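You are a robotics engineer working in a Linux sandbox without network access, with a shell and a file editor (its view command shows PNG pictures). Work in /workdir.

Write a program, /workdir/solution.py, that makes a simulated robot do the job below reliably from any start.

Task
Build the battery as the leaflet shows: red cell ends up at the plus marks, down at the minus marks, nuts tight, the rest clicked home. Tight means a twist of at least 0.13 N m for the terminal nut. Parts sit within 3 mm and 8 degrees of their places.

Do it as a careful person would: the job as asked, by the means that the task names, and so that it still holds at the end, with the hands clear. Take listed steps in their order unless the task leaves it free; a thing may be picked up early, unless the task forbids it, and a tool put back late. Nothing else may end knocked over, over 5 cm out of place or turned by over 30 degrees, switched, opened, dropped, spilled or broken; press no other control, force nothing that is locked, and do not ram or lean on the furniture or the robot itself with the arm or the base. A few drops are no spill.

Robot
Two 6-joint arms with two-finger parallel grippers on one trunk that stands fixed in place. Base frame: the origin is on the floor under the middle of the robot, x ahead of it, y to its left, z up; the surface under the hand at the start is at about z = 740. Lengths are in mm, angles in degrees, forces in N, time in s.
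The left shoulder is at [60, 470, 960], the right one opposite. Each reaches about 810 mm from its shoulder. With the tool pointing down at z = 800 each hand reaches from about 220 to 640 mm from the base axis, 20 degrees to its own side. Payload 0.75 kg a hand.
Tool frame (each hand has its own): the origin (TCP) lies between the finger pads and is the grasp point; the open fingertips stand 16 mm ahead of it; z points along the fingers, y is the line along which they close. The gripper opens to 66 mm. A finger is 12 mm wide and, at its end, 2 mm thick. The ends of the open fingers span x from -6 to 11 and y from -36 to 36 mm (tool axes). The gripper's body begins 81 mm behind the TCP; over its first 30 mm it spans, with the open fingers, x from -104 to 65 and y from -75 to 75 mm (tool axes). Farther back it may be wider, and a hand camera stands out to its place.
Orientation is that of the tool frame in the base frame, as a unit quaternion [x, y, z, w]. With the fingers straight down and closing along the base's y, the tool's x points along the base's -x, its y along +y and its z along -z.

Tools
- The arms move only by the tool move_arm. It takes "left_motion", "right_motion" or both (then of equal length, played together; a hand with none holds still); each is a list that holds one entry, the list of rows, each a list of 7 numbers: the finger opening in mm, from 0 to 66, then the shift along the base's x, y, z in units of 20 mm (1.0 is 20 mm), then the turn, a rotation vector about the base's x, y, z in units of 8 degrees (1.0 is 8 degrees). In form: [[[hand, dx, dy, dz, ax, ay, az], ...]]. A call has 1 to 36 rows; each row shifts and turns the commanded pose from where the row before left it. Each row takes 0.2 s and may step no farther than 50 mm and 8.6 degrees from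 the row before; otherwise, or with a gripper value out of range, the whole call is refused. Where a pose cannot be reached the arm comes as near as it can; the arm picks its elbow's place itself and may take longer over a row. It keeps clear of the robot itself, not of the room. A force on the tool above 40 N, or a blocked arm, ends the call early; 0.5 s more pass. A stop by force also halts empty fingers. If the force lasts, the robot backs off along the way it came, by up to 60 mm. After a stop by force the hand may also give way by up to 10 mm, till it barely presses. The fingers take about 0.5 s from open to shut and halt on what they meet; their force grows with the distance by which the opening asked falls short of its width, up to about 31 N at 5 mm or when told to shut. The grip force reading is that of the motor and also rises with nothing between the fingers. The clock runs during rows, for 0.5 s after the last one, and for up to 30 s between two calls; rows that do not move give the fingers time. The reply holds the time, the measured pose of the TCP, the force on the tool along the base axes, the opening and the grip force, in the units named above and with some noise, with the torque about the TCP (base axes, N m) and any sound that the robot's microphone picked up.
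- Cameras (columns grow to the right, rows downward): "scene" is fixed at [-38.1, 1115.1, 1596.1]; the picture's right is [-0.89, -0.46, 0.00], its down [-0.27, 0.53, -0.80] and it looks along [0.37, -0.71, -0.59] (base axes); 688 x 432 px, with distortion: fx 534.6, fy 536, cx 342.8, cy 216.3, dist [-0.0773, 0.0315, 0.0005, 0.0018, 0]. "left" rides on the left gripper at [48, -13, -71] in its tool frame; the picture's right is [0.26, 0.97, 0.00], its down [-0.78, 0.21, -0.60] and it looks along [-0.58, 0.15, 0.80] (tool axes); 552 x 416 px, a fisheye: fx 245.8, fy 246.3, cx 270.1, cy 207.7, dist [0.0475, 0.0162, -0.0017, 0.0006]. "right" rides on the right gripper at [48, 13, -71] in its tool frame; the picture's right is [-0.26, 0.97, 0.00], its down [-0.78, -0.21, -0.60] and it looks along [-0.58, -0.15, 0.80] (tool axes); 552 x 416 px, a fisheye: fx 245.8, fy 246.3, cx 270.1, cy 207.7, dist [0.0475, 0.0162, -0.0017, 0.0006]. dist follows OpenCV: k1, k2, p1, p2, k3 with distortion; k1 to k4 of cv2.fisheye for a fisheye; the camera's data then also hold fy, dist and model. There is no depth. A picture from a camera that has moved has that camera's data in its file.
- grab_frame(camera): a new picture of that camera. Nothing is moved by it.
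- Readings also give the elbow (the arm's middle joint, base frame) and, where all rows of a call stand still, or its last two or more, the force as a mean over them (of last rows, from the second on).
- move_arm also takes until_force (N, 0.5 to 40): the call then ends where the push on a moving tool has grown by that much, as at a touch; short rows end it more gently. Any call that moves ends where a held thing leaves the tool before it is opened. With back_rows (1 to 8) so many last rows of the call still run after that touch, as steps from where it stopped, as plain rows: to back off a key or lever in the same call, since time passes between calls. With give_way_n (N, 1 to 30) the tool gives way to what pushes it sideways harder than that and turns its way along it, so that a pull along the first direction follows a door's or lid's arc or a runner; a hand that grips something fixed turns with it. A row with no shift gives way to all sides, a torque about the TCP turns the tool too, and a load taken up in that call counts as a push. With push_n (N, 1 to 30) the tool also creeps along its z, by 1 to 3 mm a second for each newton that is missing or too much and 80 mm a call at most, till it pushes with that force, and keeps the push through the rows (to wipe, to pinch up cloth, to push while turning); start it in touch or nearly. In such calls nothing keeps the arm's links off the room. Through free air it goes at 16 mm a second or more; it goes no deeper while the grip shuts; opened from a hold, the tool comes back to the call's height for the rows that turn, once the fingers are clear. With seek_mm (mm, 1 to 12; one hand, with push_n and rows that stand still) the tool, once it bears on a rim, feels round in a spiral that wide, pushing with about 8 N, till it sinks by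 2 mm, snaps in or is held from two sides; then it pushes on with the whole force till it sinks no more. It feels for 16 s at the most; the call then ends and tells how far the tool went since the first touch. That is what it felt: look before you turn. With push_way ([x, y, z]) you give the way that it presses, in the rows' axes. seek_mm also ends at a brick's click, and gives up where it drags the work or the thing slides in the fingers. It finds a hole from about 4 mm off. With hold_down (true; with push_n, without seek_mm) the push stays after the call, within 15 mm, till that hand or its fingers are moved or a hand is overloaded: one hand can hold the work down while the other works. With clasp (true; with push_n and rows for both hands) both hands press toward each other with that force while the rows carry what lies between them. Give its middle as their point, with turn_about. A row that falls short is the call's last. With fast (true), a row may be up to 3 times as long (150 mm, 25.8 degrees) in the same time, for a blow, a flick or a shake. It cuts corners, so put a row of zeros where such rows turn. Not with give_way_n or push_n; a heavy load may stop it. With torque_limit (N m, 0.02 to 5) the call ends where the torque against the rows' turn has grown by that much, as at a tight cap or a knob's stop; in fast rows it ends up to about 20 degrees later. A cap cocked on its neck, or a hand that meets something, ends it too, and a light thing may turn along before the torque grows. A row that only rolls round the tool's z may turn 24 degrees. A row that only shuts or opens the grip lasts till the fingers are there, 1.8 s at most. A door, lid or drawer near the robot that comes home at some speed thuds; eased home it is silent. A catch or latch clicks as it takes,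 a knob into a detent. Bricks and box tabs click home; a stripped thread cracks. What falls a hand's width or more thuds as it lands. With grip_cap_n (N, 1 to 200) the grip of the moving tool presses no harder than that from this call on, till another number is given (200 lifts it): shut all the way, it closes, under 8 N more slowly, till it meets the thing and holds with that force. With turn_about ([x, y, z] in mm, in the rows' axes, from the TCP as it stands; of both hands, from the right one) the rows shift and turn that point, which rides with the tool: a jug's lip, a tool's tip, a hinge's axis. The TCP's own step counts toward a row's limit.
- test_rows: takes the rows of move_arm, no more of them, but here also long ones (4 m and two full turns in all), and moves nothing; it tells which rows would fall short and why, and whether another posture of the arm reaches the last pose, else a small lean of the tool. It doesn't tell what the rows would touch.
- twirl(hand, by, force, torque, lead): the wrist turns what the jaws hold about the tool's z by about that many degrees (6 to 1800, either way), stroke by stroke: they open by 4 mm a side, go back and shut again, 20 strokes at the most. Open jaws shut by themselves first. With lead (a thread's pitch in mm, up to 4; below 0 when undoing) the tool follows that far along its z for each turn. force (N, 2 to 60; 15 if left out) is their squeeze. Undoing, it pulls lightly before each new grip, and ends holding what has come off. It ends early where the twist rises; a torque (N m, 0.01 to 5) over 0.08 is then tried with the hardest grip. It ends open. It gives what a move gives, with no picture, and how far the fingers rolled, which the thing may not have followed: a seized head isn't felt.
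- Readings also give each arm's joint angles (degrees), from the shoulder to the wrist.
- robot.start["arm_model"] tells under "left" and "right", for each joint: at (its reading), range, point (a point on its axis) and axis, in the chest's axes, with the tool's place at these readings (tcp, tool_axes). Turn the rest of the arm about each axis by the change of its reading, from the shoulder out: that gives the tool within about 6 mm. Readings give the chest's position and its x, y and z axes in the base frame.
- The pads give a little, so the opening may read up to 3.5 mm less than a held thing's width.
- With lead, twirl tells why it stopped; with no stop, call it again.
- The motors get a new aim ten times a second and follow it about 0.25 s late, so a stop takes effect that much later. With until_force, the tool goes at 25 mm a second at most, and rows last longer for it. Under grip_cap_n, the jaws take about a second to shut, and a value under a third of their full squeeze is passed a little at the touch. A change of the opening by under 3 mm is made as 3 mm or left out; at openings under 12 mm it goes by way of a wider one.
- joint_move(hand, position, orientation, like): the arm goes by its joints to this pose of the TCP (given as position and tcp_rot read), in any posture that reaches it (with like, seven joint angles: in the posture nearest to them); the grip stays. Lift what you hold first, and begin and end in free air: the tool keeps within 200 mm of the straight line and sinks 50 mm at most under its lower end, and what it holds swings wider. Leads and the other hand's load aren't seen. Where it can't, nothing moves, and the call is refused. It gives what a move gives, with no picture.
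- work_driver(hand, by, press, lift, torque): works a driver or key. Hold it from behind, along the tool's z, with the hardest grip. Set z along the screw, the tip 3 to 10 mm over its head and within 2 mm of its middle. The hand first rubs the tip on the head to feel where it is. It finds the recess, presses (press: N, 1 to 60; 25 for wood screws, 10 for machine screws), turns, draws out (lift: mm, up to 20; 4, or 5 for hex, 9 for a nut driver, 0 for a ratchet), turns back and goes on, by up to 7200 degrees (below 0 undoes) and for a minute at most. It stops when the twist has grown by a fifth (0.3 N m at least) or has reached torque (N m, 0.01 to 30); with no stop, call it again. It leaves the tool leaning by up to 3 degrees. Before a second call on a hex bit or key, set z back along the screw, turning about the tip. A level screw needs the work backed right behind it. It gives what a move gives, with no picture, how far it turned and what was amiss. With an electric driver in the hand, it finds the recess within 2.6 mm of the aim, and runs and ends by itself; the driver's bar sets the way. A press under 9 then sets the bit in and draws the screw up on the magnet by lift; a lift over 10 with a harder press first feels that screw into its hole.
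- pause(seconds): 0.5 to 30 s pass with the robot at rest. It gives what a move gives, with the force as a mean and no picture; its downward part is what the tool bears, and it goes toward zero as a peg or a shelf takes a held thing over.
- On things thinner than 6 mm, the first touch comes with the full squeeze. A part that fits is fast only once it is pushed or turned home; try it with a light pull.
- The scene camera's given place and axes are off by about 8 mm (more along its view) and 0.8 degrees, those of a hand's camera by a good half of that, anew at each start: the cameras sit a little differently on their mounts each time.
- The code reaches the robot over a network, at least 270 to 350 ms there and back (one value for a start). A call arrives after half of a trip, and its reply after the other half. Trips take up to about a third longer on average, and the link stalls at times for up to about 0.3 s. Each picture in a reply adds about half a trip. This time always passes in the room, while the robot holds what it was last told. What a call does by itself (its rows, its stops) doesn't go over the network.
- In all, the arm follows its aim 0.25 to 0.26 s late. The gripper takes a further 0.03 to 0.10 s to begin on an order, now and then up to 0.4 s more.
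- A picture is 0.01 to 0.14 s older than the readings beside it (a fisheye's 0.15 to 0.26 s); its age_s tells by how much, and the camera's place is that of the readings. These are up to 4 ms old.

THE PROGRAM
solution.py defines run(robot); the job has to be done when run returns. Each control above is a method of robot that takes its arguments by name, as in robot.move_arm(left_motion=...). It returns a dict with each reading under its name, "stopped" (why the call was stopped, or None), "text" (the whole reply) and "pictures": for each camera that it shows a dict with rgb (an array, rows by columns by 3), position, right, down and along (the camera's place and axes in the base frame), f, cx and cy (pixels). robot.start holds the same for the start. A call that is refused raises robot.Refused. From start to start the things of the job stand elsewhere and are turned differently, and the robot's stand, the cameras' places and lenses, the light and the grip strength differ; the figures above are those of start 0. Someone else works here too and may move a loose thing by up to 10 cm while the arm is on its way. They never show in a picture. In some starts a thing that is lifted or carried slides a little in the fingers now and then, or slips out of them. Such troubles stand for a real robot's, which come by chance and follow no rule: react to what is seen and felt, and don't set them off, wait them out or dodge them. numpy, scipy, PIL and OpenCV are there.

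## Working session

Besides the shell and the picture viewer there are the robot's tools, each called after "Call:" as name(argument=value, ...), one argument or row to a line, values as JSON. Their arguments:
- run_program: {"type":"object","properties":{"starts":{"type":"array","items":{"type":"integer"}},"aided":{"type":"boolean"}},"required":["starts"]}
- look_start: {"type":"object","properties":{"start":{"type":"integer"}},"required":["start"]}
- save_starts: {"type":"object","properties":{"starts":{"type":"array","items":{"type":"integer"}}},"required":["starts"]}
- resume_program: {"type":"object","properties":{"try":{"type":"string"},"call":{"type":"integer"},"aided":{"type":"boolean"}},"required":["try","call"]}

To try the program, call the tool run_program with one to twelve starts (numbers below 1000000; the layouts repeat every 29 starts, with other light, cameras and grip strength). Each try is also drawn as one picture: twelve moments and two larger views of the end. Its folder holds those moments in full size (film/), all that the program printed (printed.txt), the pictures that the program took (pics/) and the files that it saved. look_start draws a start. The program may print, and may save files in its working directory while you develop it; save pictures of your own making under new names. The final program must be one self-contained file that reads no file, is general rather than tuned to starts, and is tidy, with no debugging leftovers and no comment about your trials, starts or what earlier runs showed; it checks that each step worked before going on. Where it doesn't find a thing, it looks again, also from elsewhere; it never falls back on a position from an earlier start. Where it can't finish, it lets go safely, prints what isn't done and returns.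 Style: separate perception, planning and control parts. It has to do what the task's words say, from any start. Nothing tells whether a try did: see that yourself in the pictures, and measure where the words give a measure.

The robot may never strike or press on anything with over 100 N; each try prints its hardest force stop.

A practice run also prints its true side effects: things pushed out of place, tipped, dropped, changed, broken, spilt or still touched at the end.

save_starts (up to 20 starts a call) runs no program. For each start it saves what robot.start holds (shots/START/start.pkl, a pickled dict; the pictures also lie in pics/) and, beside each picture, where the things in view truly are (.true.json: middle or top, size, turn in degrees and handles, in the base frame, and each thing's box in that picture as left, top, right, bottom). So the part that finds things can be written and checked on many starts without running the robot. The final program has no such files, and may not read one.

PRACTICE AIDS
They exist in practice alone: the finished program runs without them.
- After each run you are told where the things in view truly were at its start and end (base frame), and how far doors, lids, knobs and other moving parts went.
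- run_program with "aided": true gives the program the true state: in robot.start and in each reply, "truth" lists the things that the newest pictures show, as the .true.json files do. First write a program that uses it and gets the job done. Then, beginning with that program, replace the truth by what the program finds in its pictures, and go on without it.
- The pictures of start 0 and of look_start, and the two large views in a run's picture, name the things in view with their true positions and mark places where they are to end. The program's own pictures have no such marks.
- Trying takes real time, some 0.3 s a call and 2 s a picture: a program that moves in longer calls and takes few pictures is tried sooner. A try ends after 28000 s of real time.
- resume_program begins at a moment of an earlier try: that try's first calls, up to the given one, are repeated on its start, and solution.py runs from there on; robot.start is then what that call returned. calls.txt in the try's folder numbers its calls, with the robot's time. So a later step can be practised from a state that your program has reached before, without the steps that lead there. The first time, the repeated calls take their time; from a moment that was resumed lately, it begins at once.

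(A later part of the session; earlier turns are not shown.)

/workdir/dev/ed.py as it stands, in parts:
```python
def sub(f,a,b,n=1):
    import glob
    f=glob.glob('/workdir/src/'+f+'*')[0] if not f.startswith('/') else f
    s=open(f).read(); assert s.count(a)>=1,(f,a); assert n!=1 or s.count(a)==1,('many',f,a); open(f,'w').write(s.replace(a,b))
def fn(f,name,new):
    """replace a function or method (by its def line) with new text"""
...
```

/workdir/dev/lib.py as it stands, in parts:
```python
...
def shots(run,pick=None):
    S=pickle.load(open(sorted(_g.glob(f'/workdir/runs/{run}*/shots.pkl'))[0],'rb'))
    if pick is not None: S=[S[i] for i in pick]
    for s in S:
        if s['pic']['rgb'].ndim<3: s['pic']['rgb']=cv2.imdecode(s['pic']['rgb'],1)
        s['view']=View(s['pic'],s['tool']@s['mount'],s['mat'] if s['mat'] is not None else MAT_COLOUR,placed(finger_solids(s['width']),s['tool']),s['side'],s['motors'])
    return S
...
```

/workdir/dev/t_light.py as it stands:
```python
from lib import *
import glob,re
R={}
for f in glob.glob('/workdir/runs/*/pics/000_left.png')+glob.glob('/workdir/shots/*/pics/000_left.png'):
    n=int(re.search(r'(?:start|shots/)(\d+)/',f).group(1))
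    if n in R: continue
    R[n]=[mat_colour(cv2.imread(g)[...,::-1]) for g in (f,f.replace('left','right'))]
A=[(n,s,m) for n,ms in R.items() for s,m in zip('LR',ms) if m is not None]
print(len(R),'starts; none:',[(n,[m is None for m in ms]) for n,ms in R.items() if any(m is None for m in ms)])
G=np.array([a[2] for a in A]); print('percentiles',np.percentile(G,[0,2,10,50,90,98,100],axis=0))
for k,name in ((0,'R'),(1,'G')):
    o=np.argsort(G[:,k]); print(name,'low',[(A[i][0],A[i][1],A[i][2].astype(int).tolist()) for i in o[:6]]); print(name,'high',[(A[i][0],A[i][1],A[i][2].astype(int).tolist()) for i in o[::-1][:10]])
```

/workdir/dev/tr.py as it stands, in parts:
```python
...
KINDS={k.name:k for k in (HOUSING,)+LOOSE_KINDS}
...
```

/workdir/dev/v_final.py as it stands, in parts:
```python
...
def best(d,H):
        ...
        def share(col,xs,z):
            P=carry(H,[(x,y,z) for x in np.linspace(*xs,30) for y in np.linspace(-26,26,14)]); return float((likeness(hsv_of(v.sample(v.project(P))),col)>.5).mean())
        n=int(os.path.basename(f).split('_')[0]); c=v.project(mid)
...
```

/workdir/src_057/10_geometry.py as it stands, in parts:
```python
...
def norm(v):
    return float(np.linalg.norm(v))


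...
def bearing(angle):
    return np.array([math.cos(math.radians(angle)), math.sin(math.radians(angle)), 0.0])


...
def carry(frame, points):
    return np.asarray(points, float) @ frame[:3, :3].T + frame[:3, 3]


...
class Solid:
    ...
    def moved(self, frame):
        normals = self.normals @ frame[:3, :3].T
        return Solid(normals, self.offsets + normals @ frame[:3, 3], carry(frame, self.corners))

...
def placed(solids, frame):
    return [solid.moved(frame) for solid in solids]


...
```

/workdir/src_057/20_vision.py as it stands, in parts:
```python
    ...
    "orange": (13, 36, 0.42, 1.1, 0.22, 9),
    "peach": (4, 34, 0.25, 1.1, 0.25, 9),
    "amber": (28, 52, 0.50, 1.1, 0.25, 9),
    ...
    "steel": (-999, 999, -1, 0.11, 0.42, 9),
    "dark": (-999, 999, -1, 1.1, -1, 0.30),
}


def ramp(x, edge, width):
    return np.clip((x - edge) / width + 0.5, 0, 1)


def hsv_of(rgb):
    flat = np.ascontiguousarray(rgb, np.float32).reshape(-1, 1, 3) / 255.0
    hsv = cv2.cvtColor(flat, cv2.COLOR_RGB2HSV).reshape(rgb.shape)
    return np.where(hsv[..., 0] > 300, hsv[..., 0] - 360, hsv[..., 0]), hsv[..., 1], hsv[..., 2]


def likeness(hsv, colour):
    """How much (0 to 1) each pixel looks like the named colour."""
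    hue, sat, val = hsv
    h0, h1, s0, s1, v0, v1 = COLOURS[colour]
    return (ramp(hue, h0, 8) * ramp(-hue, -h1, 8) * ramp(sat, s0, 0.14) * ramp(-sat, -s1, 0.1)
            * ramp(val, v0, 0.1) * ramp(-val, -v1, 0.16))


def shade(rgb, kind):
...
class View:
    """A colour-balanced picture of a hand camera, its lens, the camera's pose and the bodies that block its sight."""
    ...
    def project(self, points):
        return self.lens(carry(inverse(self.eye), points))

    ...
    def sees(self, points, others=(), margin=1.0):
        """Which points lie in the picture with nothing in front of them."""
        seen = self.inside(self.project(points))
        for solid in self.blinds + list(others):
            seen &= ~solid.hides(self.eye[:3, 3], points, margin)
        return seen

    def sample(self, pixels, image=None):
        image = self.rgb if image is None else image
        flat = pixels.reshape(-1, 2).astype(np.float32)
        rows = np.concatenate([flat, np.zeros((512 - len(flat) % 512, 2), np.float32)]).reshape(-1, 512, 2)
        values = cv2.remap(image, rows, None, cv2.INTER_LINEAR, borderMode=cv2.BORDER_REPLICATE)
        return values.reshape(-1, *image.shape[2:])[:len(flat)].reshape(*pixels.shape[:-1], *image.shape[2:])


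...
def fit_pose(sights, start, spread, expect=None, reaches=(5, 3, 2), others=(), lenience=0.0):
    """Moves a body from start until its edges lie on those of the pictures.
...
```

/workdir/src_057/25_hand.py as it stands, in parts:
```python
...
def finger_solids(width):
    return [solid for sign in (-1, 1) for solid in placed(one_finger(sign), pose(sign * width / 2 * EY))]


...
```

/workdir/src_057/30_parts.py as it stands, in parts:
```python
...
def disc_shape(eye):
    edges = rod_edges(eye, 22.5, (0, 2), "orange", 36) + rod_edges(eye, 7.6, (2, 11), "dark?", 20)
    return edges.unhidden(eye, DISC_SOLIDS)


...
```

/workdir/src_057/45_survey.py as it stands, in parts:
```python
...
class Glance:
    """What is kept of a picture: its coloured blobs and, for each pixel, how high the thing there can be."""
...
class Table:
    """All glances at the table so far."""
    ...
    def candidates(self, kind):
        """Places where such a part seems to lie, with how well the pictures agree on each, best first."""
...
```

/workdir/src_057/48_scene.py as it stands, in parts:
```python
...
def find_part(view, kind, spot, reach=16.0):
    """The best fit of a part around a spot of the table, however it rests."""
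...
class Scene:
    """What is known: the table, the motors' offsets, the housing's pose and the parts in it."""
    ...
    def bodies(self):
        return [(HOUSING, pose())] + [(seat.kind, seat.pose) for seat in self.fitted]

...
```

View /workdir/tmp/a.png

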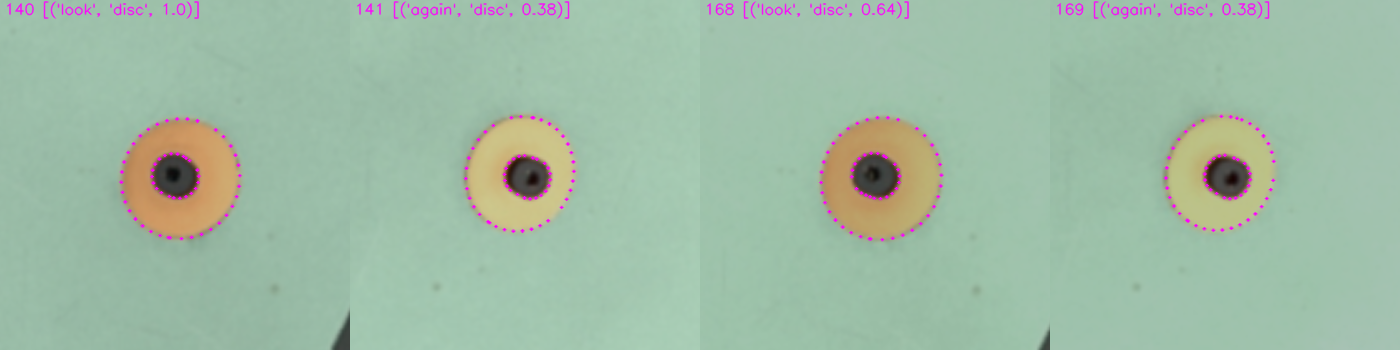

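```bash
cd /workdir; sed -n 110,215p src/60_arm_control.py; ls runs | tail -30; du -sh runs/059_start150/*| sort -h | tail -4
```

```text
    def lose_aim(self):
        self.aim, self.strain, self.adrift = self.reading, np.zeros(6), True

    def send(self, poses, still=0, **options):
        """Plays the commanded poses; tells whether they all ran."""
        rows = self.rows(poses, still)
        calls = math.ceil(len(rows) / MOST_ROWS)
        for part in np.array_split(rows, calls):
            reply = self.rig.call("move_arm", **{f"{self.side}_motion": [part.tolist()]}, **options)
            if reply["stopped"] or "out of reach" in reply["text"]:
                self.lose_aim()
                return False
        self.aim = poses[-1] if poses else self.aim
        return True

    def follow(self, path, free=True, still=0, force=(0, 0, 0), point=TIP, **options):
        """Goes along a joint path, by its end exerting a force. In free air it learns from where it comes to rest."""
        strain = strain_for(self.side, path[-1], np.array(force, float), point)
        aims = self.commands(path, free, strain)
        self.strain, self.parked = strain, False
        done = self.send(aims, still, **options)
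        if done and free and not self.adrift:
            lead, friction = self.lead(), give_of(self.side, self.joints)[1]
            self.bias = np.clip(self.bias + lead - np.clip(lead, -friction, friction), -1, 1)
        return done

    def line_to(self, target, step=30.0):
        return straight_path(self.side, self.joints, target, step)

    def bear(self, force, point=TIP, rows=6):
        """Stays where it is and brings its downward push to so many newtons."""
        return self.follow([self.joints] * rows, False, 2, -force * EZ, point)

    def settle(self, target, within=0.7, point=TIP, way=-EZ, tries=3):
        """Goes straight to a pose in free air, and puts a point of the tool exactly on its line along way."""
        across = np.eye(3) - 0.8 * np.outer(way, way)
        for _ in range(tries):
            tool = self.tool
            off, spin = carry(target, point) - carry(tool, point), gap(tool, target)[1]
            if norm(across @ off) < within and norm(spin) < 0.3 + within:
                break
            if not self.follow(self.line_to(target, 20)):
                raise Trouble(f"the {self.side} hand was stopped")

    def grip(self, opening):
        self.opening = float(np.clip(opening, 0, OPEN))
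        self.send([], 1)
        return self.width

    def look(self, blinds=True):
        picture = self.rig.ask("grab_frame", camera=self.side)["pictures"][self.side]
        mat = mat_colour(picture["rgb"])
        if mat is not None:
            self.mat = mat if self.mat is None else 0.7 * self.mat + 0.3 * mat
        tool = self.tool
        return View(picture, tool @ self.mount, MAT_COLOUR if self.mat is None else self.mat,
                    placed(finger_solids(self.width), tool) if blinds else (), self.side, self.motors)

    def sync(self):
        """Makes the commanded pose a known one again; the hand must be in free air."""
        frame = within_reach(self.side, forward(self.side, self.motors + give_of(self.side, self.joints)[0]))
        self.rig.call("joint_move", hand=self.side, position=frame[:3, 3].tolist(),
                      orientation=Rotation.from_matrix(frame[:3, :3]).as_quat().tolist(), like=self.told.tolist())
        self.aim, self.adrift = frame, False

    def find_camera(self):
        shots = []
        for opening in (22, 45, OPEN):
            self.opening = opening
            self.send([], 3)
            shots.append((self.look(), self.width))
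        mount = find_mount(self.side, shots)
        if mount is not None:
            self.mount = mount
        return mount is not None


class Rig:
    """The robot with its two arms, its last reply and what has been heard.

    clicked tells whether the part in work is home, latched how many parts are in all.
    """

    def __init__(self, robot):
        self.robot, self.reply, self.clicked, self.latched = robot, robot.start, False, 0
        self.arms = {side: Arm(self, side) for side in SIDES}

    def ask(self, name, **arguments):
        """Calls the robot and listens: a latch clicks as it takes, and pops as it lets go."""
        try:
            reply = getattr(self.robot, name)(**arguments)
        except self.robot.Refused as refusal:
            raise Trouble(f"the robot refused: {refusal}") from refusal
        heard = " ".join(re.findall(r"heard:.*", reply.get("text", "")))
        change = len(re.findall("click|snap", heard)) - heard.count("pop")
        self.clicked, self.latched = self.clicked + change > 0, self.latched + change
        return reply

    def call(self, name, **arguments):
        self.reply = self.ask(name, **arguments)
        for arm in self.arms.values():
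            arm.read(self.reply)
        return self.reply


053_start125
053_start126
053_start127
054_start91
055_start91
056_start110
057_start128
057_start129
057_start130
057_start131
057_start132
057_start133
057_start134
057_start135
057_start136
057_start137
057_start138
057_start139
059_start140
059_start141
059_start142
059_start143
059_start144
059_start145
059_start146
059_start147
059_start148
059_start149
059_start150
059_start151
1.4M	runs/059_start150/film.png
2.9M	runs/059_start150/film
34M	runs/059_start150/shots.pkl
103M	runs/059_start150/pics
```

```bash
cd /workdir; cat src/75_fitting.py src/77_screwing.py
```

```text
# ======================================================================================
# CONTROL 3: fitting a held part into its seat
# ======================================================================================

SEARCH = np.array([(0, 0), (0, 0), (1.2, 0), (-1.2, 0), (0, 1.2), (0, -1.2), (0, 0)])
PUSHES, PRESSES = (9, 15, 20, 25, 30), (15, 20, 25, 30, 35)


class Fitting:
    """Brings the load of one arm into a seat.

    The fuse's glossy sides mirror the deck, so close to it the fuse is measured only after it has missed its slot.
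    """

    def __init__(self, hands, seat, stance):
        self.hands, self.scene, self.seat, self.stance = hands, hands.scene, seat, stance
        self.arm, self.housing = hands.arms[stance.side], hands.scene.housing
        self.goal = inverse(self.housing) @ shifted(stance.tool @ self.arm.load.pose, -seat.release * EZ)
        low = seat.kind.corners[np.argmin(seat.kind.corners @ self.goal[2, :3])]
        self.foot = np.array([0, 0, low[2]])
        self.unseen, self.load_trusted, self.shortfall = 0, seat.kind is FUSE, 0.0
        self.top = STUD_TOP + 2 if seat.kind is CELL else seat.travel + 10

    def tool_at(self, height, aside=(0, 0)):
        """The tool's pose with the part so high above its seat."""
        return self.housing @ pose([*aside, height]) @ self.goal @ inverse(self.arm.load.pose)

    def foot_in_hand(self):
        return carry(self.arm.load.pose, self.foot)

    def place(self):
        """Where the part's foot is now, from its seat, along the housing's axes."""
        foot = carry(inverse(self.housing) @ self.arm.tool @ self.arm.load.pose, self.foot)
        return foot - carry(self.goal, self.foot)

    def best_sight(self):
        """A pose near the seat, at the safe height, from which the load hides little of the housing."""
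        arm, options = self.arm, []
        above = raised(arm.side, self.tool_at(self.seat.travel + 20), arm.outline)
        view = copy.copy(self.scene.table.glances[-1].view)
        for shift in grid(60, 60 * EX, 60 * EY):
            tool = within_reach(arm.side, shifted(above, shift))
            view.eye = tool @ arm.mount
            view.blinds = placed(finger_solids(arm.width) + placed(arm.load.kind.solids, arm.load.pose), tool)
            count = len(visible_edges(view, self.scene.assembly_shape, self.housing))
            cost = 0.5 * norm(shift) - min(count, 200) + 1.5 * max(TRUNK_FRONT + 90 - tool[0, 3], 0)
            options.append(Stance(cost, arm.side, None, tool, None))
        return cheapest(options).tool

    def approach(self):
        self.hands.travel(self.arm, self.best_sight())
        view = self.hands.look(self.arm)
        self.hands.feel_load(self.arm, view)
        housing = self.hands.see_housing(self.arm, view)
        if housing is None or norm(gap(housing, self.housing)[0]) > 12:
            raise Trouble("the housing is no longer where it was")
        self.housing = housing
        self.hands.travel(self.arm, self.tool_at(self.top))

    def measure(self):
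        """Finds the part and the housing in one picture."""
        view = self.arm.look()
        seen = self.load_trusted or self.hands.feel_load(self.arm, view, placed(HOUSING.solids[:1], self.housing))
        fit = self.scene.follow_housing(view, self.housing, self.arm.load_solids())
        trace_fit("aim", HOUSING, fit, view, None, offset_of(fit.pose, self.housing))
        if fit.good(0.45, 25):
            self.housing = fit.pose
        elif fit.expected > 60:
            raise Trouble("the housing is no longer where it was")
        trace("place", self.place())
        swing = angle_between(self.tool_at(0)[:3, 2], self.stance.tool[:3, 2])
        self.unseen = 0 if seen else self.unseen + 1
        if swing > min(12, self.seat.most_lean + 2) or self.unseen > 2:
            raise Trouble(f"the {self.seat.name} has swung in the fingers")

    def aim(self, height, within, aside=(0, 0)):
        """Lines the part up at a height above its seat."""
        arm = self.arm
        for _ in range(3):
            self.measure()
            target = self.tool_at(height, aside)
            if norm(self.place()[:2] - aside) < within and norm(gap(target, arm.tool)[1]) < 0.5 + within:
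                break
            arm.settle(target, within, self.foot_in_hand())
            self.hands.check_load(arm)

    def lower(self, depth, aside=(0, 0), patience=3):
        """Lowers the part stage by stage until it is at a height or stalls; returns its height then.

        It is only pressed if it stalls where it should go on.
        """
        arm, stalls = self.arm, 0
        while stalls < patience and self.place()[2] > depth + 1.5:
            height = self.place()[2]
            goal = max(height - (3 if stalls else 7 if patience > 1 else 12), depth - 1.5)
            arm.follow(arm.line_to(self.tool_at(goal, aside), 5), False, 0, -3.5 * stalls * EZ, self.foot_in_hand())
            self.hands.check_load(arm)
            trace("lower", goal, self.place(), "F", arm.force)
            stalls = stalls + 1 if self.place()[2] > height - min(0.4 * (height - goal), 4) else 0
            on_rim = stalls and self.place()[2] > self.seat.travel - 3
            if on_rim and (norm(self.place()[:2]) > 2 or stalls > 1 and self.seat.kind is BOARD):
                break
        self.scene.calibration.loosen(1.5)
        return self.place()[2]

    def back_up(self, height):
        self.hands.move(self.arm, self.arm.line_to(self.tool_at(height + 4 * self.arm.adrift), 5))
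        if self.arm.adrift:
            self.arm.sync()

    def seek(self):
        """Lets the robot feel round for the mouth, with the part bearing lightly on its rim."""
        self.arm.send([], 2, push_n=4, seek_mm=3, push_way=[0, 0, -1])
        self.arm.lose_aim()
        trace("sought", self.place(), self.hands.rig.reply["stopped"])
        self.hands.check_load(self.arm)

    def is_caught(self):
        """Whether the part is heard or seen to be in its seat's mouth."""
        if self.hands.rig.clicked:
            return True
        self.measure()
        aside, height = norm(self.place()[:2]), self.place()[2]
        return height + 0.8 * aside * (self.seat.kind is NUT) < self.seat.caught

    def insert(self):
        """Gets the part into its seat's mouth and down as far as it goes freely, feeling round if it catches."""
        seat = self.seat
        for aside in SEARCH:
            if self.place()[2] > seat.travel + 20:
                self.aim(self.top, 2.0)
                if self.lower(seat.travel + 7, patience=1) > seat.travel + 12:
                    self.back_up(self.top)
                    continue
            self.aim(seat.travel + 4, 0.8, aside)
            if self.lower(seat.release, aside) < min(seat.caught, seat.release + 3):
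                return
            if (seat.kind is not COVER or self.hands.rig.clicked) and self.is_caught():
                return
            if seat.kind in (BOARD, FUSE, COVER) and norm(self.place()[:2]) < 3.5:
                self.seek()
                if self.is_caught():
                    return
            self.back_up(seat.travel + 6)
            self.load_trusted = False
        raise Trouble(f"the {seat.name} does not go into its seat")

    def push(self):
        """Pushes the part in ever harder, until it clicks or slides in the fingers."""
        start = self.place()[:2]
        for force in PUSHES:
            if self.hands.rig.clicked or self.place()[2] < -3.5 or norm(self.place()[:2] - start) > 3:
                break
            done = self.arm.bear(force, self.foot_in_hand(), 3)
            trace("push", force, self.place(), self.arm.force)
            if not done:
                break
            self.shortfall = force - self.arm.force[2]

    def let_go(self):
        """Opens the fingers. The slightest pull undoes a latch, so the hand still bears on a part that has one."""
        arm = self.arm
        arm.bear(np.clip(6 + self.shortfall, 5, 16) if self.seat.clicks else 0, self.foot_in_hand(), 2)
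        trace("release", self.place(), arm.force)
        self.hands.let_go(arm, arm.load.width + 8)
        if self.seat.clicks:
            arm.bear(0, rows=1)
        trace("released", arm.tool[2, 3], arm.force)


# ======================================================================================
# CONTROL 4: screwing a nut down
# ======================================================================================

NUT_START, NUT_LEAD, STROKE, MOST_STROKES = 5.0, 0.8, 140.0, 16
NUT_OPENING = 38.0
TIGHT_READING = 0.3  # N m, of which about 0.1 are the wrist's own friction


class Screwing:
    """Turns the nut that a hand has set on its stud, stroke by stroke, until it is tight."""

    def __init__(self, hands, seat, arm, housing):
        self.hands, self.scene, self.seat, self.arm, self.housing = hands, hands.scene, seat, arm, housing
        self.point = np.array([*arm.load.pose[:2, 3], TIP[2]]) if arm.load else TIP
        self.upright = turn_onto(self.arm.tool[:3, 2], -EZ) @ self.arm.tool[:3, :3] @ turn(-EZ * self.arm.joints[5])
        self.turned = 0.0

    def tool_at(self, roll):
        rot = self.upright @ turn(EZ * roll)
        return pose(carry(self.housing, [*self.seat.pose[:2, 3], STUD_TOP]) - rot @ self.point, rot)

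    def pressed_at(self, roll):
        """Joint angles with the hand rolled on, a hair lower than it is."""
        tool = self.tool_at(roll)
        tool[2, 3] = self.arm.tool[2, 3] - 0.5
        return joints_for(self.arm.side, tool, self.arm.joints)

    def path_to(self, roll):
        q, path = self.arm.joints, []
        for between in np.linspace(q[5], roll, int(abs(roll - q[5]) / 8.3) + 2)[1:]:
            q = joints_for(self.arm.side, self.tool_at(between), q)
            path.append(q)
        return path

    def stroke(self, push):
        """Turns the nut; tells whether it began to resist."""
        before = self.arm.joints[5]
        free = self.arm.follow(self.path_to(STROKE), False, 0, -push * EZ, self.point, torque_limit=0.12)
        self.turned += self.arm.joints[5] - before
        return not free

    def tighten(self, push):
        """Turns on by small steps, pressing the housing onto the table; returns the highest twist read."""
        arm, twists = self.arm, [0.0]
        arm.bear(push, self.point, 2)
        while max(twists) < TIGHT_READING and len(twists) < 14 and sum(twist > 0.2 for twist in twists) < 6:
            arm.follow([self.pressed_at(arm.joints[5] + 5)], False, 3, -push * EZ, self.point)
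            twists.append(arm.moment[2] if arm.width > 15 else 0.0)
            trace("twist", arm.joints[5], arm.width, 100 * arm.moment[2], arm.force, carry(arm.tool, self.point)[2] - TABLE)
        arm.bear(0, self.point, 2)
        return max(twists)

    def regrip(self):
        """Opens, turns back, finds the nut and the housing again and shuts."""
        arm = self.arm
        self.hands.let_go(arm, NUT_OPENING)
        if arm.adrift:
            arm.sync()
        self.point = np.array([2.5, 0, TIP[2]])
        self.hands.move(arm, self.path_to(-STROKE))
        view = arm.look()
        nut = shifted(self.seat.pose, max(NUT_START - self.turned / 360 * NUT_LEAD, 0) * EZ)
        shape = functools.partial(self.scene.assembly_shape, also=[(NUT, nut)])
        stud = carry(self.housing, self.seat.pose[:3, 3])
        for swings in ([0], range(-45, 6, 3)):
            frames = [turned_about(self.housing, turn(EZ * swing), stud) for swing in swings]
            start = scan(view, shape, frames, grid(2, 6 * EX, 6 * EY))[1]
            fit = fit_pose([(view, shape)], start, [3, 3, 1, 0.4, 0.4, 2], reaches=(6, 3, 2))
            trace_fit("regrip", HOUSING, fit, view, None, offset_of(fit.pose, self.housing))
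            if fit.good(0.5, 25):
                self.housing = fit.pose
                break
        arm.settle(self.tool_at(-STROKE), 1.0, self.point, 0 * EZ)
        if not 15 < arm.grip(0) < 22:
            raise Trouble("the nut is not on its stud")

    def screw(self):
        push = 9
        if not self.arm.load:
            self.regrip()
        for _ in range(MOST_STROKES):
            resists = self.stroke(4 if self.arm.load else 0)
            trace("stroke", resists, self.turned, carry(self.arm.tool, self.point) - carry(self.tool_at(0), self.point), self.arm.force, 100 * self.arm.moment[2])
            self.regrip()
            if resists:
                if self.tighten(push) > (TIGHT_READING if push < 12 else TIGHT_READING - 0.05):
                    return
                push = 14
                self.regrip()
        raise Trouble("the nut does not get tight")

    def run(self):
        try:
            self.screw()
        finally:
            self.hands.let_go(self.arm, NUT_OPENING)
            self.scene.calibration.put_housing(self.housing, 4)
```

```bash
cd /workdir/dev; python t_light.py; cat > t_over.py <<'E'
from tr import *
import collections
def redo(s,target):
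    p=dict(s['pic']); mat=s['mat']
    if target:
        g=target/mat[1]; p['rgb']=np.clip(p['rgb'].astype(np.float32)*g,0,255).round().astype(np.uint8); mat=np.minimum(mat*g,253)
    return View(p,s['tool']@s['mount'],mat,placed(finger_solids(s['width']),s['tool']),s['side'],s['motors'])
def raw_shots(run):
    S=pickle.load(open(sorted(_g.glob(f'/workdir/runs/{run}*/shots.pkl'))[0],'rb'))
    for i,s in enumerate(S):
        if s.get('fits'):
            s=dict(s); s['pic']=dict(s['pic']); s['pic']['rgb']=cv2.imdecode(s['pic']['rgb'],1); yield i,s
def score(s,v,tag,name,F):
    k=KINDS[name]; sc=Scene(); sc.fitted=[SEATS[j] for j in s['fitted']]
    shape=sc.assembly_shape if name=='housing' else k.held_shape if tag in('held','offered') else k.shape
    others=placed(KINDS[s['load'][0]].solids,s['tool']@s['load'][1]) if s['load'] and name=='housing' else ()
    if tag=='seated': others=[so.moved(s['H']@at) for kind,at in sc.bodies() for so in kind.solids]
    f=fit_pose([(v,shape)],F,[1.5,1.5,1.5,1,1,1],others=others,lenience=LENIENCE if tag=='held' else 0)
    return f.support,norm(carry(f.pose,k.middle)-carry(F,k.middle))
if __name__=='__main__':
    import glob as _g
    kinds=sys.argv[1].split(','); T=(0,240,265,285)
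    R=collections.defaultdict(list)
    for run in sys.argv[2:]:
        for i,s in raw_shots(run):
            fits=[f for f in s['fits'] if f[3]>0.6 and f[0]!='askew' and (f[1] in kinds or kinds==['all'])]
            if not fits: continue
            V=[redo(s,t) for t in T]
            for tag,name,F,sup in fits:
                R[name,'table' if tag in('look','again','hover') else tag].append([score(s,v,tag,name,F) for v in V])
    for key in sorted(R):
        A=np.array(R[key]); print('%-18s n=%3d'%(' '.join(key),len(A)),' | '.join('med %.2f min %.2f <.55:%2d d %.1f'%(np.median(A[:,j,0]),A[:,j,0].min(),(A[:,j,0]<.55).sum(),np.percentile(A[:,j,1],90)) for j in range(len(T))))
E
time python t_over.py all 059_start140 059_start141 059_start143 059_start145
```

```text
91 starts; none: []
percentiles [[ 95.   120.   107.  ]
 [105.86 139.62 124.24]
 [120.   152.1  136.  ]
 [136.   176.5  158.5 ]
 [164.9  212.9  192.  ]
 [178.76 224.38 205.76]
 [199.   250.   229.  ]]
R low [(131, 'L', [95, 120, 107]), (97, 'L', [99, 131, 118]), (58, 'L', [100, 130, 119]), (143, 'L', [104, 139, 125]), (146, 'L', [107, 141, 126]), (23, 'L', [109, 146, 129])]
R high [(150, 'L', [199, 250, 229]), (138, 'L', [195, 244, 215]), (116, 'R', [182, 225, 192]), (64, 'R', [180, 219, 191]), (118, 'L', [178, 222, 196]), (10, 'R', [172, 220, 198]), (16, 'R', [172, 226, 209]), (16, 'L', [170, 224, 207]), (110, 'L', [169, 218, 189]), (133, 'L', [169, 220, 200])]
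G low [(131, 'L', [95, 120, 107]), (58, 'L', [100, 130, 119]), (97, 'L', [99, 131, 118]), (143, 'L', [104, 139, 125]), (136, 'R', [110, 140, 123]), (146, 'L', [107, 141, 126])]
G high [(150, 'L', [199, 250, 229]), (138, 'L', [195, 244, 215]), (16, 'R', [172, 226, 209]), (116, 'R', [182, 225, 192]), (16, 'L', [170, 224, 207]), (118, 'L', [178, 222, 196]), (10, 'R', [172, 220, 198]), (133, 'L', [169, 220, 200]), (64, 'R', [180, 219, 191]), (147, 'R', [165, 219, 203])]
board held         n= 28 med 0.95 min 0.81 <.55: 0 d 0.4 | med 0.95 min 0.82 <.55: 0 d 0.4 | med 0.95 min 0.80 <.55: 0 d 0.4 | med 0.94 min 0.82 <.55: 0 d 0.5
board seated       n=  4 med 0.99 min 0.96 <.55: 0 d 0.3 | med 0.99 min 0.96 <.55: 0 d 0.2 | med 0.99 min 0.96 <.55: 0 d 0.3 | med 0.98 min 0.96 <.55: 0 d 0.3
board table        n= 12 med 0.91 min 0.78 <.55: 0 d 0.2 | med 0.89 min 0.78 <.55: 0 d 0.1 | med 0.93 min 0.77 <.55: 0 d 0.3 | med 0.94 min 0.78 <.55: 0 d 0.3
cap held           n= 25 med 1.00 min 0.80 <.55: 0 d 0.2 | med 1.00 min 0.86 <.55: 0 d 0.2 | med 1.00 min 0.57 <.55: 0 d 0.2 | med 1.00 min 0.60 <.55: 0 d 0.4
cap seated         n=  4 med 0.99 min 0.91 <.55: 0 d 0.3 | med 1.00 min 0.91 <.55: 0 d 0.4 | med 1.00 min 0.91 <.55: 0 d 0.6 | med 1.00 min 0.91 <.55: 0 d 0.6
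cap table          n= 12 med 1.00 min 0.95 <.55: 0 d 0.4 | med 1.00 min 0.95 <.55: 0 d 0.5 | med 1.00 min 0.96 <.55: 0 d 0.5 | med 0.97 min 0.86 <.55: 0 d 0.6
cell held          n=244 med 0.93 min 0.65 <.55: 0 d 0.4 | med 0.93 min 0.61 <.55: 0 d 0.4 | med 0.92 min 0.57 <.55: 0 d 0.5 | med 0.92 min 0.62 <.55: 0 d 0.5
cell offered       n= 32 med 0.75 min 0.62 <.55: 0 d 0.5 | med 0.74 min 0.63 <.55: 0 d 0.5 | med 0.72 min 0.59 <.55: 0 d 0.7 | med 0.72 min 0.56 <.55: 0 d 1.1
cell seated        n= 34 med 0.94 min 0.65 <.55: 0 d 0.4 | med 0.94 min 0.58 <.55: 0 d 0.5 | med 0.94 min 0.59 <.55: 0 d 0.7 | med 0.94 min 0.60 <.55: 0 d 0.7
cell table         n= 99 med 0.90 min 0.73 <.55: 0 d 0.3 | med 0.91 min 0.74 <.55: 0 d 0.5 | med 0.88 min 0.72 <.55: 0 d 0.5 | med 0.83 min 0.47 <.55: 1 d 0.5
cover held         n= 23 med 0.93 min 0.72 <.55: 0 d 0.2 | med 0.92 min 0.69 <.55: 0 d 0.2 | med 0.91 min 0.53 <.55: 1 d 0.2 | med 0.86 min 0.49 <.55: 2 d 0.3
cover seated       n=  6 med 0.99 min 0.85 <.55: 0 d 0.6 | med 1.00 min 0.85 <.55: 0 d 0.6 | med 1.00 min 0.85 <.55: 0 d 0.6 | med 0.55 min 0.09 <.55: 3 d 1.4
cover table        n= 27 med 1.00 min 0.74 <.55: 0 d 0.2 | med 1.00 min 0.72 <.55: 0 d 0.4 | med 0.98 min 0.51 <.55: 2 d 0.6 | med 0.33 min 0.00 <.55:17 d 0.8
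disc held          n= 59 med 0.94 min 0.76 <.55: 0 d 0.2 | med 0.94 min 0.70 <.55: 0 d 0.3 | med 0.93 min 0.75 <.55: 0 d 0.2 | med 0.84 min 0.64 <.55: 0 d 2.0
disc seated        n=  8 med 0.92 min 0.88 <.55: 0 d 0.6 | med 0.88 min 0.51 <.55: 1 d 0.7 | med 0.60 min 0.43 <.55: 3 d 0.6 | med 0.48 min 0.39 <.55: 6 d 0.4
disc table         n= 24 med 1.00 min 0.91 <.55: 0 d 0.6 | med 0.94 min 0.38 <.55: 5 d 0.4 | med 0.74 min 0.38 <.55: 9 d 0.4 | med 0.39 min 0.37 <.55:18 d 0.4
fuse held          n= 12 med 0.96 min 0.68 <.55: 0 d 0.4 | med 0.95 min 0.68 <.55: 0 d 0.6 | med 0.93 min 0.62 <.55: 0 d 0.7 | med 0.87 min 0.52 <.55: 2 d 0.6
fuse seated        n=  7 med 0.92 min 0.82 <.55: 0 d 0.7 | med 0.93 min 0.83 <.55: 0 d 0.7 | med 0.92 min 0.83 <.55: 0 d 0.8 | med 0.85 min 0.48 <.55: 1 d 0.7
fuse table         n= 17 med 0.92 min 0.76 <.55: 0 d 0.4 | med 0.95 min 0.78 <.55: 0 d 0.7 | med 0.79 min 0.58 <.55: 0 d 1.0 | med 0.46 min 0.31 <.55:14 d 0.6
housing aim        n=304 med 0.85 min 0.64 <.55: 0 d 0.3 | med 0.84 min 0.60 <.55: 0 d 0.4 | med 0.83 min 0.55 <.55: 0 d 0.6 | med 0.80 min 0.48 <.55: 6 d 1.0
housing held       n=  9 med 0.96 min 0.00 <.55: 2 d 0.4 | med 0.96 min 0.00 <.55: 2 d 0.4 | med 0.96 min 0.00 <.55: 2 d 0.4 | med 0.93 min 0.00 <.55: 2 d 0.5
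housing regrip     n= 78 med 0.80 min 0.68 <.55: 0 d 0.9 | med 0.71 min 0.61 <.55: 0 d 1.1 | med 0.68 min 0.52 <.55: 5 d 1.3 | med 0.65 min 0.43 <.55:18 d 1.4
housing table      n= 10 med 0.98 min 0.95 <.55: 0 d 0.0 | med 0.98 min 0.94 <.55: 0 d 0.1 | med 0.95 min 0.90 <.55: 0 d 0.1 | med 0.94 min 0.89 <.55: 0 d 0.2
nut held           n= 66 med 0.92 min 0.80 <.55: 0 d 0.2 | med 0.92 min 0.78 <.55: 0 d 0.2 | med 0.92 min 0.82 <.55: 0 d 0.2 | med 0.92 min 0.82 <.55: 0 d 0.3
nut seated         n=  9 med 0.89 min 0.73 <.55: 0 d 0.6 | med 0.90 min 0.84 <.55: 0 d 0.5 | med 0.89 min 0.77 <.55: 0 d 0.6 | med 0.88 min 0.62 <.55: 0 d 0.7
nut table          n= 29 med 0.93 min 0.82 <.55: 0 d 0.3 | med 0.93 min 0.68 <.55: 0 d 0.5 | med 0.93 min 0.52 <.55: 1 d 0.6 | med 0.91 min 0.64 <.55: 0 d 0.5
spacer held        n= 19 med 0.97 min 0.92 <.55: 0 d 0.0 | med 0.97 min 0.76 <.55: 0 d 0.2 | med 0.96 min 0.71 <.55: 0 d 0.3 | med 0.96 min 0.62 <.55: 0 d 0.5
spacer seated      n=  5 med 0.99 min 0.98 <.55: 0 d 0.3 | med 1.00 min 0.98 <.55: 0 d 0.7 | med 0.99 min 0.98 <.55: 0 d 1.3 | med 0.98 min 0.91 <.55: 0 d 1.0
spacer table       n= 18 med 0.85 min 0.77 <.55: 0 d 0.2 | med 0.86 min 0.78 <.55: 0 d 0.5 | med 0.87 min 0.77 <.55: 0 d 0.9 | med 0.86 min 0.65 <.55: 0 d 1.1
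real	2m2.840s
user	2m1.060s
sys	0m1.845s
```

```bash
cd /workdir/dev; cat ed.py; cat > t_col.py <<'E'
from t_over import *
R=collections.defaultdict(list)
for run in ['059_start150','059_start140','059_start141','059_start143']:
    for i,s in raw_shots(run):
        for tag,name,F,sup in s['fits']:
            if name=='disc' and tag in('look','again','hover','seated') and sup>0.36:
                T=[t for t in s['truth'] or [] if 'disc' in t['name']]
                if not T or min(norm(carry(F,DISC.middle)-t['centre']) for t in T)>10: continue
                for tg in (0,250):
                    v=redo(s,tg)
                    for nm,r in (('in',20),('out',25.5)):
                        P=carry(F,[bearing(w)*r+2*EZ for w in range(0,360,20)]); P=P[v.sees(P)]
                        if len(P): R[tag=='seated',tg,nm].append(np.column_stack(hsv_of(v.sample(v.project(P)))))
for k in sorted(R):
    A=np.vstack(R[k]); print(k,len(A))
    for lo,hi in ((-60,13),(13,36),(36,50),(50,65),(65,80),(80,95),(95,118),(118,170),(170,300)):
        m=(A[:,0]>=lo)&(A[:,0]<hi)
        if m.sum()>2: print('    hue',lo,hi,m.sum(),'sat',np.percentile(A[m,1],[5,50,95]),'val',np.percentile(A[m,2],[5,50,95]))
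E
python t_col.py
```

```text
def sub(f,a,b,n=1):
    import glob
    f=glob.glob('/workdir/src/'+f+'*')[0] if not f.startswith('/') else f
    s=open(f).read(); assert s.count(a)>=1,(f,a); assert n!=1 or s.count(a)==1,('many',f,a); open(f,'w').write(s.replace(a,b))
def fn(f,name,new):
    """replace a function or method (by its def line) with new text"""
    import glob,re
    f=glob.glob('/workdir/src/'+f+'*')[0]; L=open(f).read().split('\n')
    i=[k for k,l in enumerate(L) if re.match(r'\s*(def|class) %s\b'%name,l)]; assert len(i)==1,(name,i); i=i[0]
    ind=len(L[i])-len(L[i].lstrip()); j=i+1
    while j<len(L) and (not L[j].strip() or len(L[j])-len(L[j].lstrip())>ind): j+=1
    while not L[j-1].strip(): j-=1
    open(f,'w').write('\n'.join(L[:i]+new.strip('\n').split('\n')+L[j:]))Traceback (most recent call last):
  File "/workdir/dev/t_col.py", line 4, in <module>
    for i,s in raw_shots(run):
               ~~~~~~~~~^^^^^
  File "/workdir/dev/t_over.py", line 9, in raw_shots
    S=pickle.load(open(sorted(_g.glob(f'/workdir/runs/{run}*/shots.pkl'))[0],'rb'))
                              ^^
NameError: name '_g' is not defined
```

```bash
cd /workdir/dev; sed -i 's/^import collections$/import collections, glob as _g/' t_over.py; python t_col.py
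```

```text
(False, 0, 'in') 730
    hue 13 36 475 sat [0.53 0.6  0.63] val [0.55 0.71 0.96]
    hue 36 50 88 sat [0.42 0.49 0.53] val [0.68 0.7  0.76]
    hue 50 65 127 sat [0.35 0.37 0.41] val [0.69 0.71 0.76]
    hue 65 80 40 sat [0.34 0.35 0.38] val [0.71 0.71 0.72]
(False, 0, 'out') 727
    hue 95 118 3 sat [0.17 0.17 0.18] val [0.6  0.62 0.65]
    hue 118 170 723 sat [0.19 0.22 0.24] val [0.6  0.67 0.72]
(False, 250, 'in') 730
    hue 13 36 331 sat [0.54 0.58 0.64] val [0.54 0.68 0.73]
    hue 36 50 159 sat [0.43 0.49 0.54] val [0.69 0.7  0.74]
    hue 50 65 197 sat [0.34 0.37 0.44] val [0.69 0.7  0.72]
    hue 65 80 43 sat [0.33 0.35 0.38] val [0.71 0.72 0.72]
(False, 250, 'out') 727
    hue 95 118 3 sat [0.17 0.17 0.18] val [0.6  0.63 0.65]
    hue 118 170 723 sat [0.19 0.21 0.24] val [0.6  0.67 0.72]
(True, 0, 'in') 118
    hue 13 36 116 sat [0.56 0.61 0.63] val [0.64 0.78 1.12]
(True, 0, 'out') 114
    hue -60 13 16 sat [0.53 0.67 0.78] val [0.59 0.76 0.87]
    hue 13 36 7 sat [0.7  0.74 0.92] val [0.38 0.67 0.86]
    hue 36 50 16 sat [0.56 0.72 0.84] val [0.44 0.8  0.87]
    hue 50 65 45 sat [0.49 0.73 0.78] val [0.52 0.78 0.92]
    hue 65 80 3 sat [0.36 0.38 0.38] val [0.64 0.65 0.7 ]
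    hue 80 95 5 sat [0.26 0.28 0.29] val [0.66 0.67 0.69]
    hue 118 170 11 sat [0.04 0.21 0.36] val [0.52 0.69 0.78]
    hue 170 300 10 sat [0.14 0.23 0.55] val [0.58 0.63 0.69]
(True, 250, 'in') 118
    hue 13 36 69 sat [0.56 0.61 0.63] val [0.63 0.71 0.74]
    hue 36 50 24 sat [0.44 0.48 0.52] val [0.69 0.71 0.74]
    hue 50 65 23 sat [0.3  0.4  0.44] val [0.7  0.71 0.72]
(True, 250, 'out') 114
    hue -60 13 15 sat [0.46 0.63 0.78] val [0.59 0.71 0.74]
    hue 13 36 8 sat [0.67 0.71 0.92] val [0.38 0.69 0.72]
    hue 36 50 7 sat [0.45 0.79 0.88] val [0.43 0.55 0.7 ]
    hue 50 65 54 sat [0.45 0.69 0.76] val [0.55 0.71 0.74]
    hue 65 80 4 sat [0.09 0.36 0.38] val [0.64 0.68 0.71]
    hue 80 95 6 sat [0.1  0.27 0.28] val [0.66 0.67 0.71]
    hue 118 170 11 sat [0.09 0.22 0.36] val [0.52 0.68 0.7 ]
    hue 170 300 8 sat [0.16 0.27 0.58] val [0.57 0.62 0.64]
```

```bash
cd /workdir/dev; cat > e1.py <<'E'
from ed import *
sub('20','''    "peach": (4, 34,''','''    "copper": (13, 36, 0.42, 1.1, 0.22, 9),
    "peach": (4, 34,''')
sub('20','''    "dark": (-999, 999, -1, 1.1, -1, 0.30),
}
''','''    "dark": (-999, 999, -1, 1.1, -1, 0.30),
}
# What a colour turns into where glare is too much for the camera
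GLARE = {"copper": (28, 90, 0.27, 0.57, 0.60, 9)}
''')
fn('20','likeness','''
def likeness(hsv, colour):
    """How much (0 to 1) each pixel looks like the named colour."""
    hue, sat, val = hsv
    return np.max([ramp(hue, h0, 8) * ramp(-hue, -h1, 8) * ramp(sat, s0, 0.14) * ramp(-sat, -s1, 0.1)
                   * ramp(val, v0, 0.1) * ramp(-val, -v1, 0.16)
                   for h0, h1, s0, s1, v0, v1 in filter(None, (COLOURS[colour], GLARE.get(colour)))], 0)
''')
sub('30','(0, 2), "orange", 36)','(0, 2), "copper", 36)')
E
PYTHONPATH=. python e1.py; time python t_over.py disc 059_start140 059_start141 059_start143 059_start145 059_start150 059_start147 059_start148
```

```text
disc held          n= 80 med 0.94 min 0.76 <.55: 0 d 0.2 | med 0.95 min 0.70 <.55: 0 d 0.3 | med 0.93 min 0.75 <.55: 0 d 0.3 | med 0.91 min 0.69 <.55: 0 d 0.5
disc seated        n= 13 med 0.94 min 0.85 <.55: 0 d 0.9 | med 0.92 min 0.82 <.55: 0 d 0.9 | med 0.91 min 0.81 <.55: 0 d 0.8 | med 0.85 min 0.70 <.55: 0 d 0.8
disc table         n= 49 med 1.00 min 0.91 <.55: 0 d 0.7 | med 1.00 min 0.91 <.55: 0 d 1.7 | med 1.00 min 0.78 <.55: 0 d 2.1 | med 1.00 min 0.57 <.55: 0 d 1.9
real	0m8.558s
user	0m8.398s
sys	0m0.356s
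```

```bash
cd /workdir/dev; cat > t_d.py <<'E'
from t_over import *
for run in ['059_start140','059_start141','059_start143','059_start150']:
    n=0
    for i,s in raw_shots(run):
        for tag,name,F,sup in s['fits']:
            if name=='disc' and tag in('look','again','hover') and sup>0.36:
                T=[t for t in s['truth'] or [] if 'disc' in t['name']]
                if not T or min(norm(carry(F,DISC.middle)-t['centre']) for t in T)>10: continue
                n+=1
                if n>8: continue
                out=[]
                for tg in (0,240,265):
                    v=redo(s,tg); f=fit_pose([(v,DISC.shape)],F,[1.5,1.5,1.5,1,1,1])
                    g=find_part(v,DISC,carry(F,DISC.middle)+[4,-3,0])
                    out.append('%.2f %s find %.2f %s'%(f.support,fmt(carry(f.pose,DISC.middle)-carry(F,DISC.middle)),g.support,fmt(carry(g.pose,DISC.middle)-carry(F,DISC.middle))))
                print(run[-3:],i,tag,'%.2f'%sup,' | '.join(out))
E
python t_d.py
```

```text
140 174 look 1.00 1.00 [-0.0 0.0 0.1] find 1.00 [0.0 0.0 -0.0] | 1.00 [-0.0 0.0 0.1] find 1.00 [-0.0 0.0 0.0] | 1.00 [-0.1 0.0 0.1] find 1.00 [-0.4 -0.0 0.7]
140 175 again 1.00 1.00 [0.0 0.4 -0.7] find 1.00 [0.0 1.3 -2.6] | 1.00 [-0.0 -0.4 0.6] find 1.00 [-0.1 -0.7 1.2] | 1.00 [-0.2 -1.1 1.8] find 1.00 [-0.3 -2.1 3.5]
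140 176 hover 0.95 0.95 [-0.0 -0.0 0.0] find 0.95 [-0.0 -0.0 0.0] | 0.93 [-0.0 -0.0 0.0] find 0.95 [-0.1 -0.0 0.1] | 0.95 [0.9 0.1 -0.6] find 0.93 [1.6 0.0 -1.4]
140 193 look 1.00 1.00 [-0.0 0.0 0.1] find 1.00 [0.0 0.0 0.0] | 1.00 [-0.4 0.1 1.0] find 1.00 [-0.7 0.2 2.2] | 1.00 [-0.5 0.1 1.1] find 1.00 [-0.8 0.3 2.5]
140 194 again 0.91 0.91 [0.1 -0.0 -0.1] find 0.89 [0.5 0.1 -0.4] | 0.91 [0.1 -0.0 -0.1] find 0.91 [0.5 0.1 -0.4] | 0.89 [0.2 -0.0 -0.1] find 0.91 [0.9 0.1 -0.8]
140 195 hover 0.91 0.91 [-0.1 0.0 0.1] find 0.88 [0.0 -0.1 -0.0] | 0.91 [-0.1 0.0 0.1] find 0.91 [-0.1 0.0 0.1] | 1.00 [0.5 -0.2 -0.3] find 0.95 [1.0 -0.3 -0.7]
141 153 look 1.00 1.00 [-0.1 0.1 0.2] find 1.00 [-0.0 0.1 0.1] | 1.00 [-0.1 0.1 0.2] find 1.00 [0.0 0.1 0.1] | 1.00 [0.0 0.0 0.0] find 1.00 [0.1 0.0 -0.1]
141 154 again 1.00 1.00 [-0.0 -0.1 -0.2] find 1.00 [-0.0 -0.1 -0.5] | 1.00 [0.2 0.6 1.6] find 1.00 [0.6 1.4 4.0] | 0.98 [0.2 0.8 1.8] find 1.00 [1.0 2.1 6.4]
141 155 hover 0.98 1.00 [-0.4 0.4 0.6] find 1.00 [-0.6 0.5 0.8] | 1.00 [-0.4 0.4 0.6] find 1.00 [-0.6 0.6 0.8] | 0.88 [-0.1 0.0 0.2] find 0.93 [0.0 -0.1 0.1]
141 166 look 1.00 1.00 [0.0 -0.0 -0.1] find 1.00 [0.1 -0.0 -0.2] | 1.00 [-0.1 0.0 0.2] find 1.00 [-0.1 0.0 0.3] | 1.00 [-0.2 0.1 0.5] find 1.00 [-0.3 0.0 0.9]
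141 167 again 1.00 1.00 [-0.0 -0.0 -0.3] find 1.00 [-0.1 -0.1 -1.0] | 1.00 [0.5 0.4 1.7] find 1.00 [0.9 0.8 2.7] | 1.00 [0.7 0.6 2.2] find 1.00 [1.3 1.1 4.2]
141 168 hover 1.00 1.00 [-0.1 -0.1 0.2] find 1.00 [-0.1 -0.1 0.3] | 1.00 [-0.1 -0.2 0.6] find 1.00 [-0.1 -0.2 0.7] | 1.00 [-0.2 -0.3 0.8] find 1.00 [-0.2 -0.3 0.8]
143 150 look 1.00 1.00 [-0.0 -0.0 -0.0] find 1.00 [0.0 -0.0 -0.2] | 1.00 [-0.0 -0.0 0.0] find 1.00 [-0.0 -0.0 -0.0] | 1.00 [-0.1 -0.0 0.2] find 1.00 [-0.1 -0.0 0.3]
143 151 again 1.00 1.00 [-0.0 -0.0 -0.3] find 1.00 [-0.2 -0.1 -0.6] | 1.00 [0.3 0.1 1.0] find 1.00 [0.6 0.3 1.7] | 1.00 [0.5 0.2 1.6] find 1.00 [1.0 0.5 3.2]
143 152 hover 1.00 1.00 [-0.1 0.0 0.2] find 1.00 [-0.0 0.0 0.1] | 1.00 [-0.1 0.0 0.2] find 1.00 [-0.1 -0.0 0.2] | 1.00 [-0.1 0.0 0.2] find 1.00 [-0.1 0.0 0.2]
143 159 look 1.00 1.00 [-0.1 -0.0 0.1] find 1.00 [-0.1 -0.0 0.2] | 1.00 [-0.1 -0.0 0.2] find 1.00 [-0.2 -0.1 0.2] | 1.00 [-0.1 0.0 0.1] find 1.00 [-0.1 -0.0 0.1]
143 160 again 1.00 1.00 [0.0 0.1 -0.2] find 1.00 [-0.1 0.2 -0.9] | 1.00 [0.0 -0.8 2.1] find 1.00 [0.1 -1.7 4.6] | 1.00 [0.0 -0.9 2.2] find 1.00 [0.1 -2.1 6.1]
143 161 hover 1.00 1.00 [-0.0 -0.0 0.2] find 1.00 [-0.0 -0.0 0.2] | 1.00 [0.0 -0.2 0.9] find 1.00 [0.0 -0.2 1.0] | 1.00 [0.1 -0.2 1.4] find 1.00 [0.0 -0.2 1.6]
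150 140 look 1.00 1.00 [-0.1 0.0 0.3] find 1.00 [-0.2 0.1 0.7] | 1.00 [-0.2 0.0 0.5] find 1.00 [-0.3 0.1 0.7] | 1.00 [-0.3 0.0 0.6] find 1.00 [-0.5 0.1 1.4]
150 141 again 0.38 1.00 [-0.0 -0.6 -0.3] find 1.00 [-0.3 -2.1 -3.9] | 1.00 [0.0 -0.4 -0.2] find 0.98 [-0.2 -1.8 -3.1] | 0.98 [0.2 0.7 1.5] find 0.97 [0.5 2.0 4.0]
150 143 look 1.00 1.00 [-0.0 0.0 0.2] find 1.00 [-0.0 0.0 0.1] | 1.00 [-0.1 0.0 0.2] find 1.00 [-0.1 0.0 0.3] | 1.00 [-0.1 0.0 0.4] find 1.00 [-0.2 -0.0 0.6]
150 144 again 1.00 1.00 [-0.1 0.1 -0.6] find 1.00 [-0.3 0.2 -1.3] | 1.00 [0.3 -0.4 1.1] find 1.00 [0.7 -0.7 2.2] | 1.00 [0.5 -0.6 1.8] find 1.00 [1.3 -1.1 4.6]
150 145 hover 1.00 1.00 [-0.0 -0.1 0.3] find 1.00 [-0.0 -0.1 0.3] | 1.00 [-0.0 -0.1 0.4] find 1.00 [-0.0 -0.2 0.5] | 1.00 [-0.1 -0.2 0.6] find 1.00 [-0.0 -0.2 0.6]
150 168 look 0.64 1.00 [-0.2 0.0 0.3] find 1.00 [-0.2 0.0 0.4] | 1.00 [-0.1 0.0 0.3] find 1.00 [-0.1 -0.0 0.2] | 1.00 [-0.1 0.0 0.2] find 1.00 [-0.1 0.0 0.0]
150 169 again 0.38 0.95 [-0.0 -0.2 0.1] find 0.95 [-0.1 -0.8 -1.4] | 0.98 [-0.0 -0.2 0.1] find 0.95 [-0.1 -0.9 -1.6] | 0.98 [0.0 -0.1 0.3] find 0.88 [-0.3 -1.5 -2.8]
150 189 look 0.72 1.00 [-0.3 0.0 0.7] find 1.00 [-0.5 0.0 1.3] | 1.00 [-0.3 0.0 0.6] find 1.00 [-0.5 0.1 1.5] | 1.00 [-0.3 0.0 0.6] find 1.00 [-0.4 0.0 1.1]
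```

```bash
cd /workdir/dev; cat > t_sv.py <<'E'
from t_over import *
R=collections.defaultdict(list)
for d in sorted(_g.glob('/workdir/runs/059_*')+_g.glob('/workdir/runs/053_*')):
    if not os.path.exists(d+'/shots.pkl'): continue
    S=pickle.load(open(d+'/shots.pkl','rb'))[:18]
    truth={}
    for s in S[6:]:
        s['pic']['rgb']=cv2.imdecode(s['pic']['rgb'],1)
        for t in s['truth'] or []: truth[t['name'],tuple(np.round(np.array(t['centre'])/10))]=t
    for tg in (0,110,250):
        T=Table(); T.glances=[Glance(redo(s,tg)) for s in S[6:]]
        for k in (HOUSING,)+LOOSE_KINDS:
            C=T.candidates(k)
            for (name,_),t in truth.items():
                if NAMES[k.name] in name and 'holder' not in name:
                    m=[(j,v) for j,(v,at) in enumerate(C) if norm((at-t['centre'])[:2])<25+0.4*k.radius]
                    R[k.name,tg].append(m[0] if m else (99,-9))
for k in sorted(R):
    A=np.array(R[k]); print(k,len(A),'missing',(A[:,0]==99).sum(),'rank>5',((A[:,0]>5)&(A[:,0]<99)).sum(),'votes<=1.5',(A[:,1]<=1.5).sum())
E
time python t_sv.py
```

```text
Traceback (most recent call last):
  File "/workdir/dev/t_sv.py", line 3, in <module>
    for d in sorted(_g.glob('/workdir/runs/059_*')+_g.glob('/workdir/runs/053_*')):
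                    ^^
NameError: name '_g' is not defined

real	0m0.334s
user	0m0.487s
sys	0m0.048s
```

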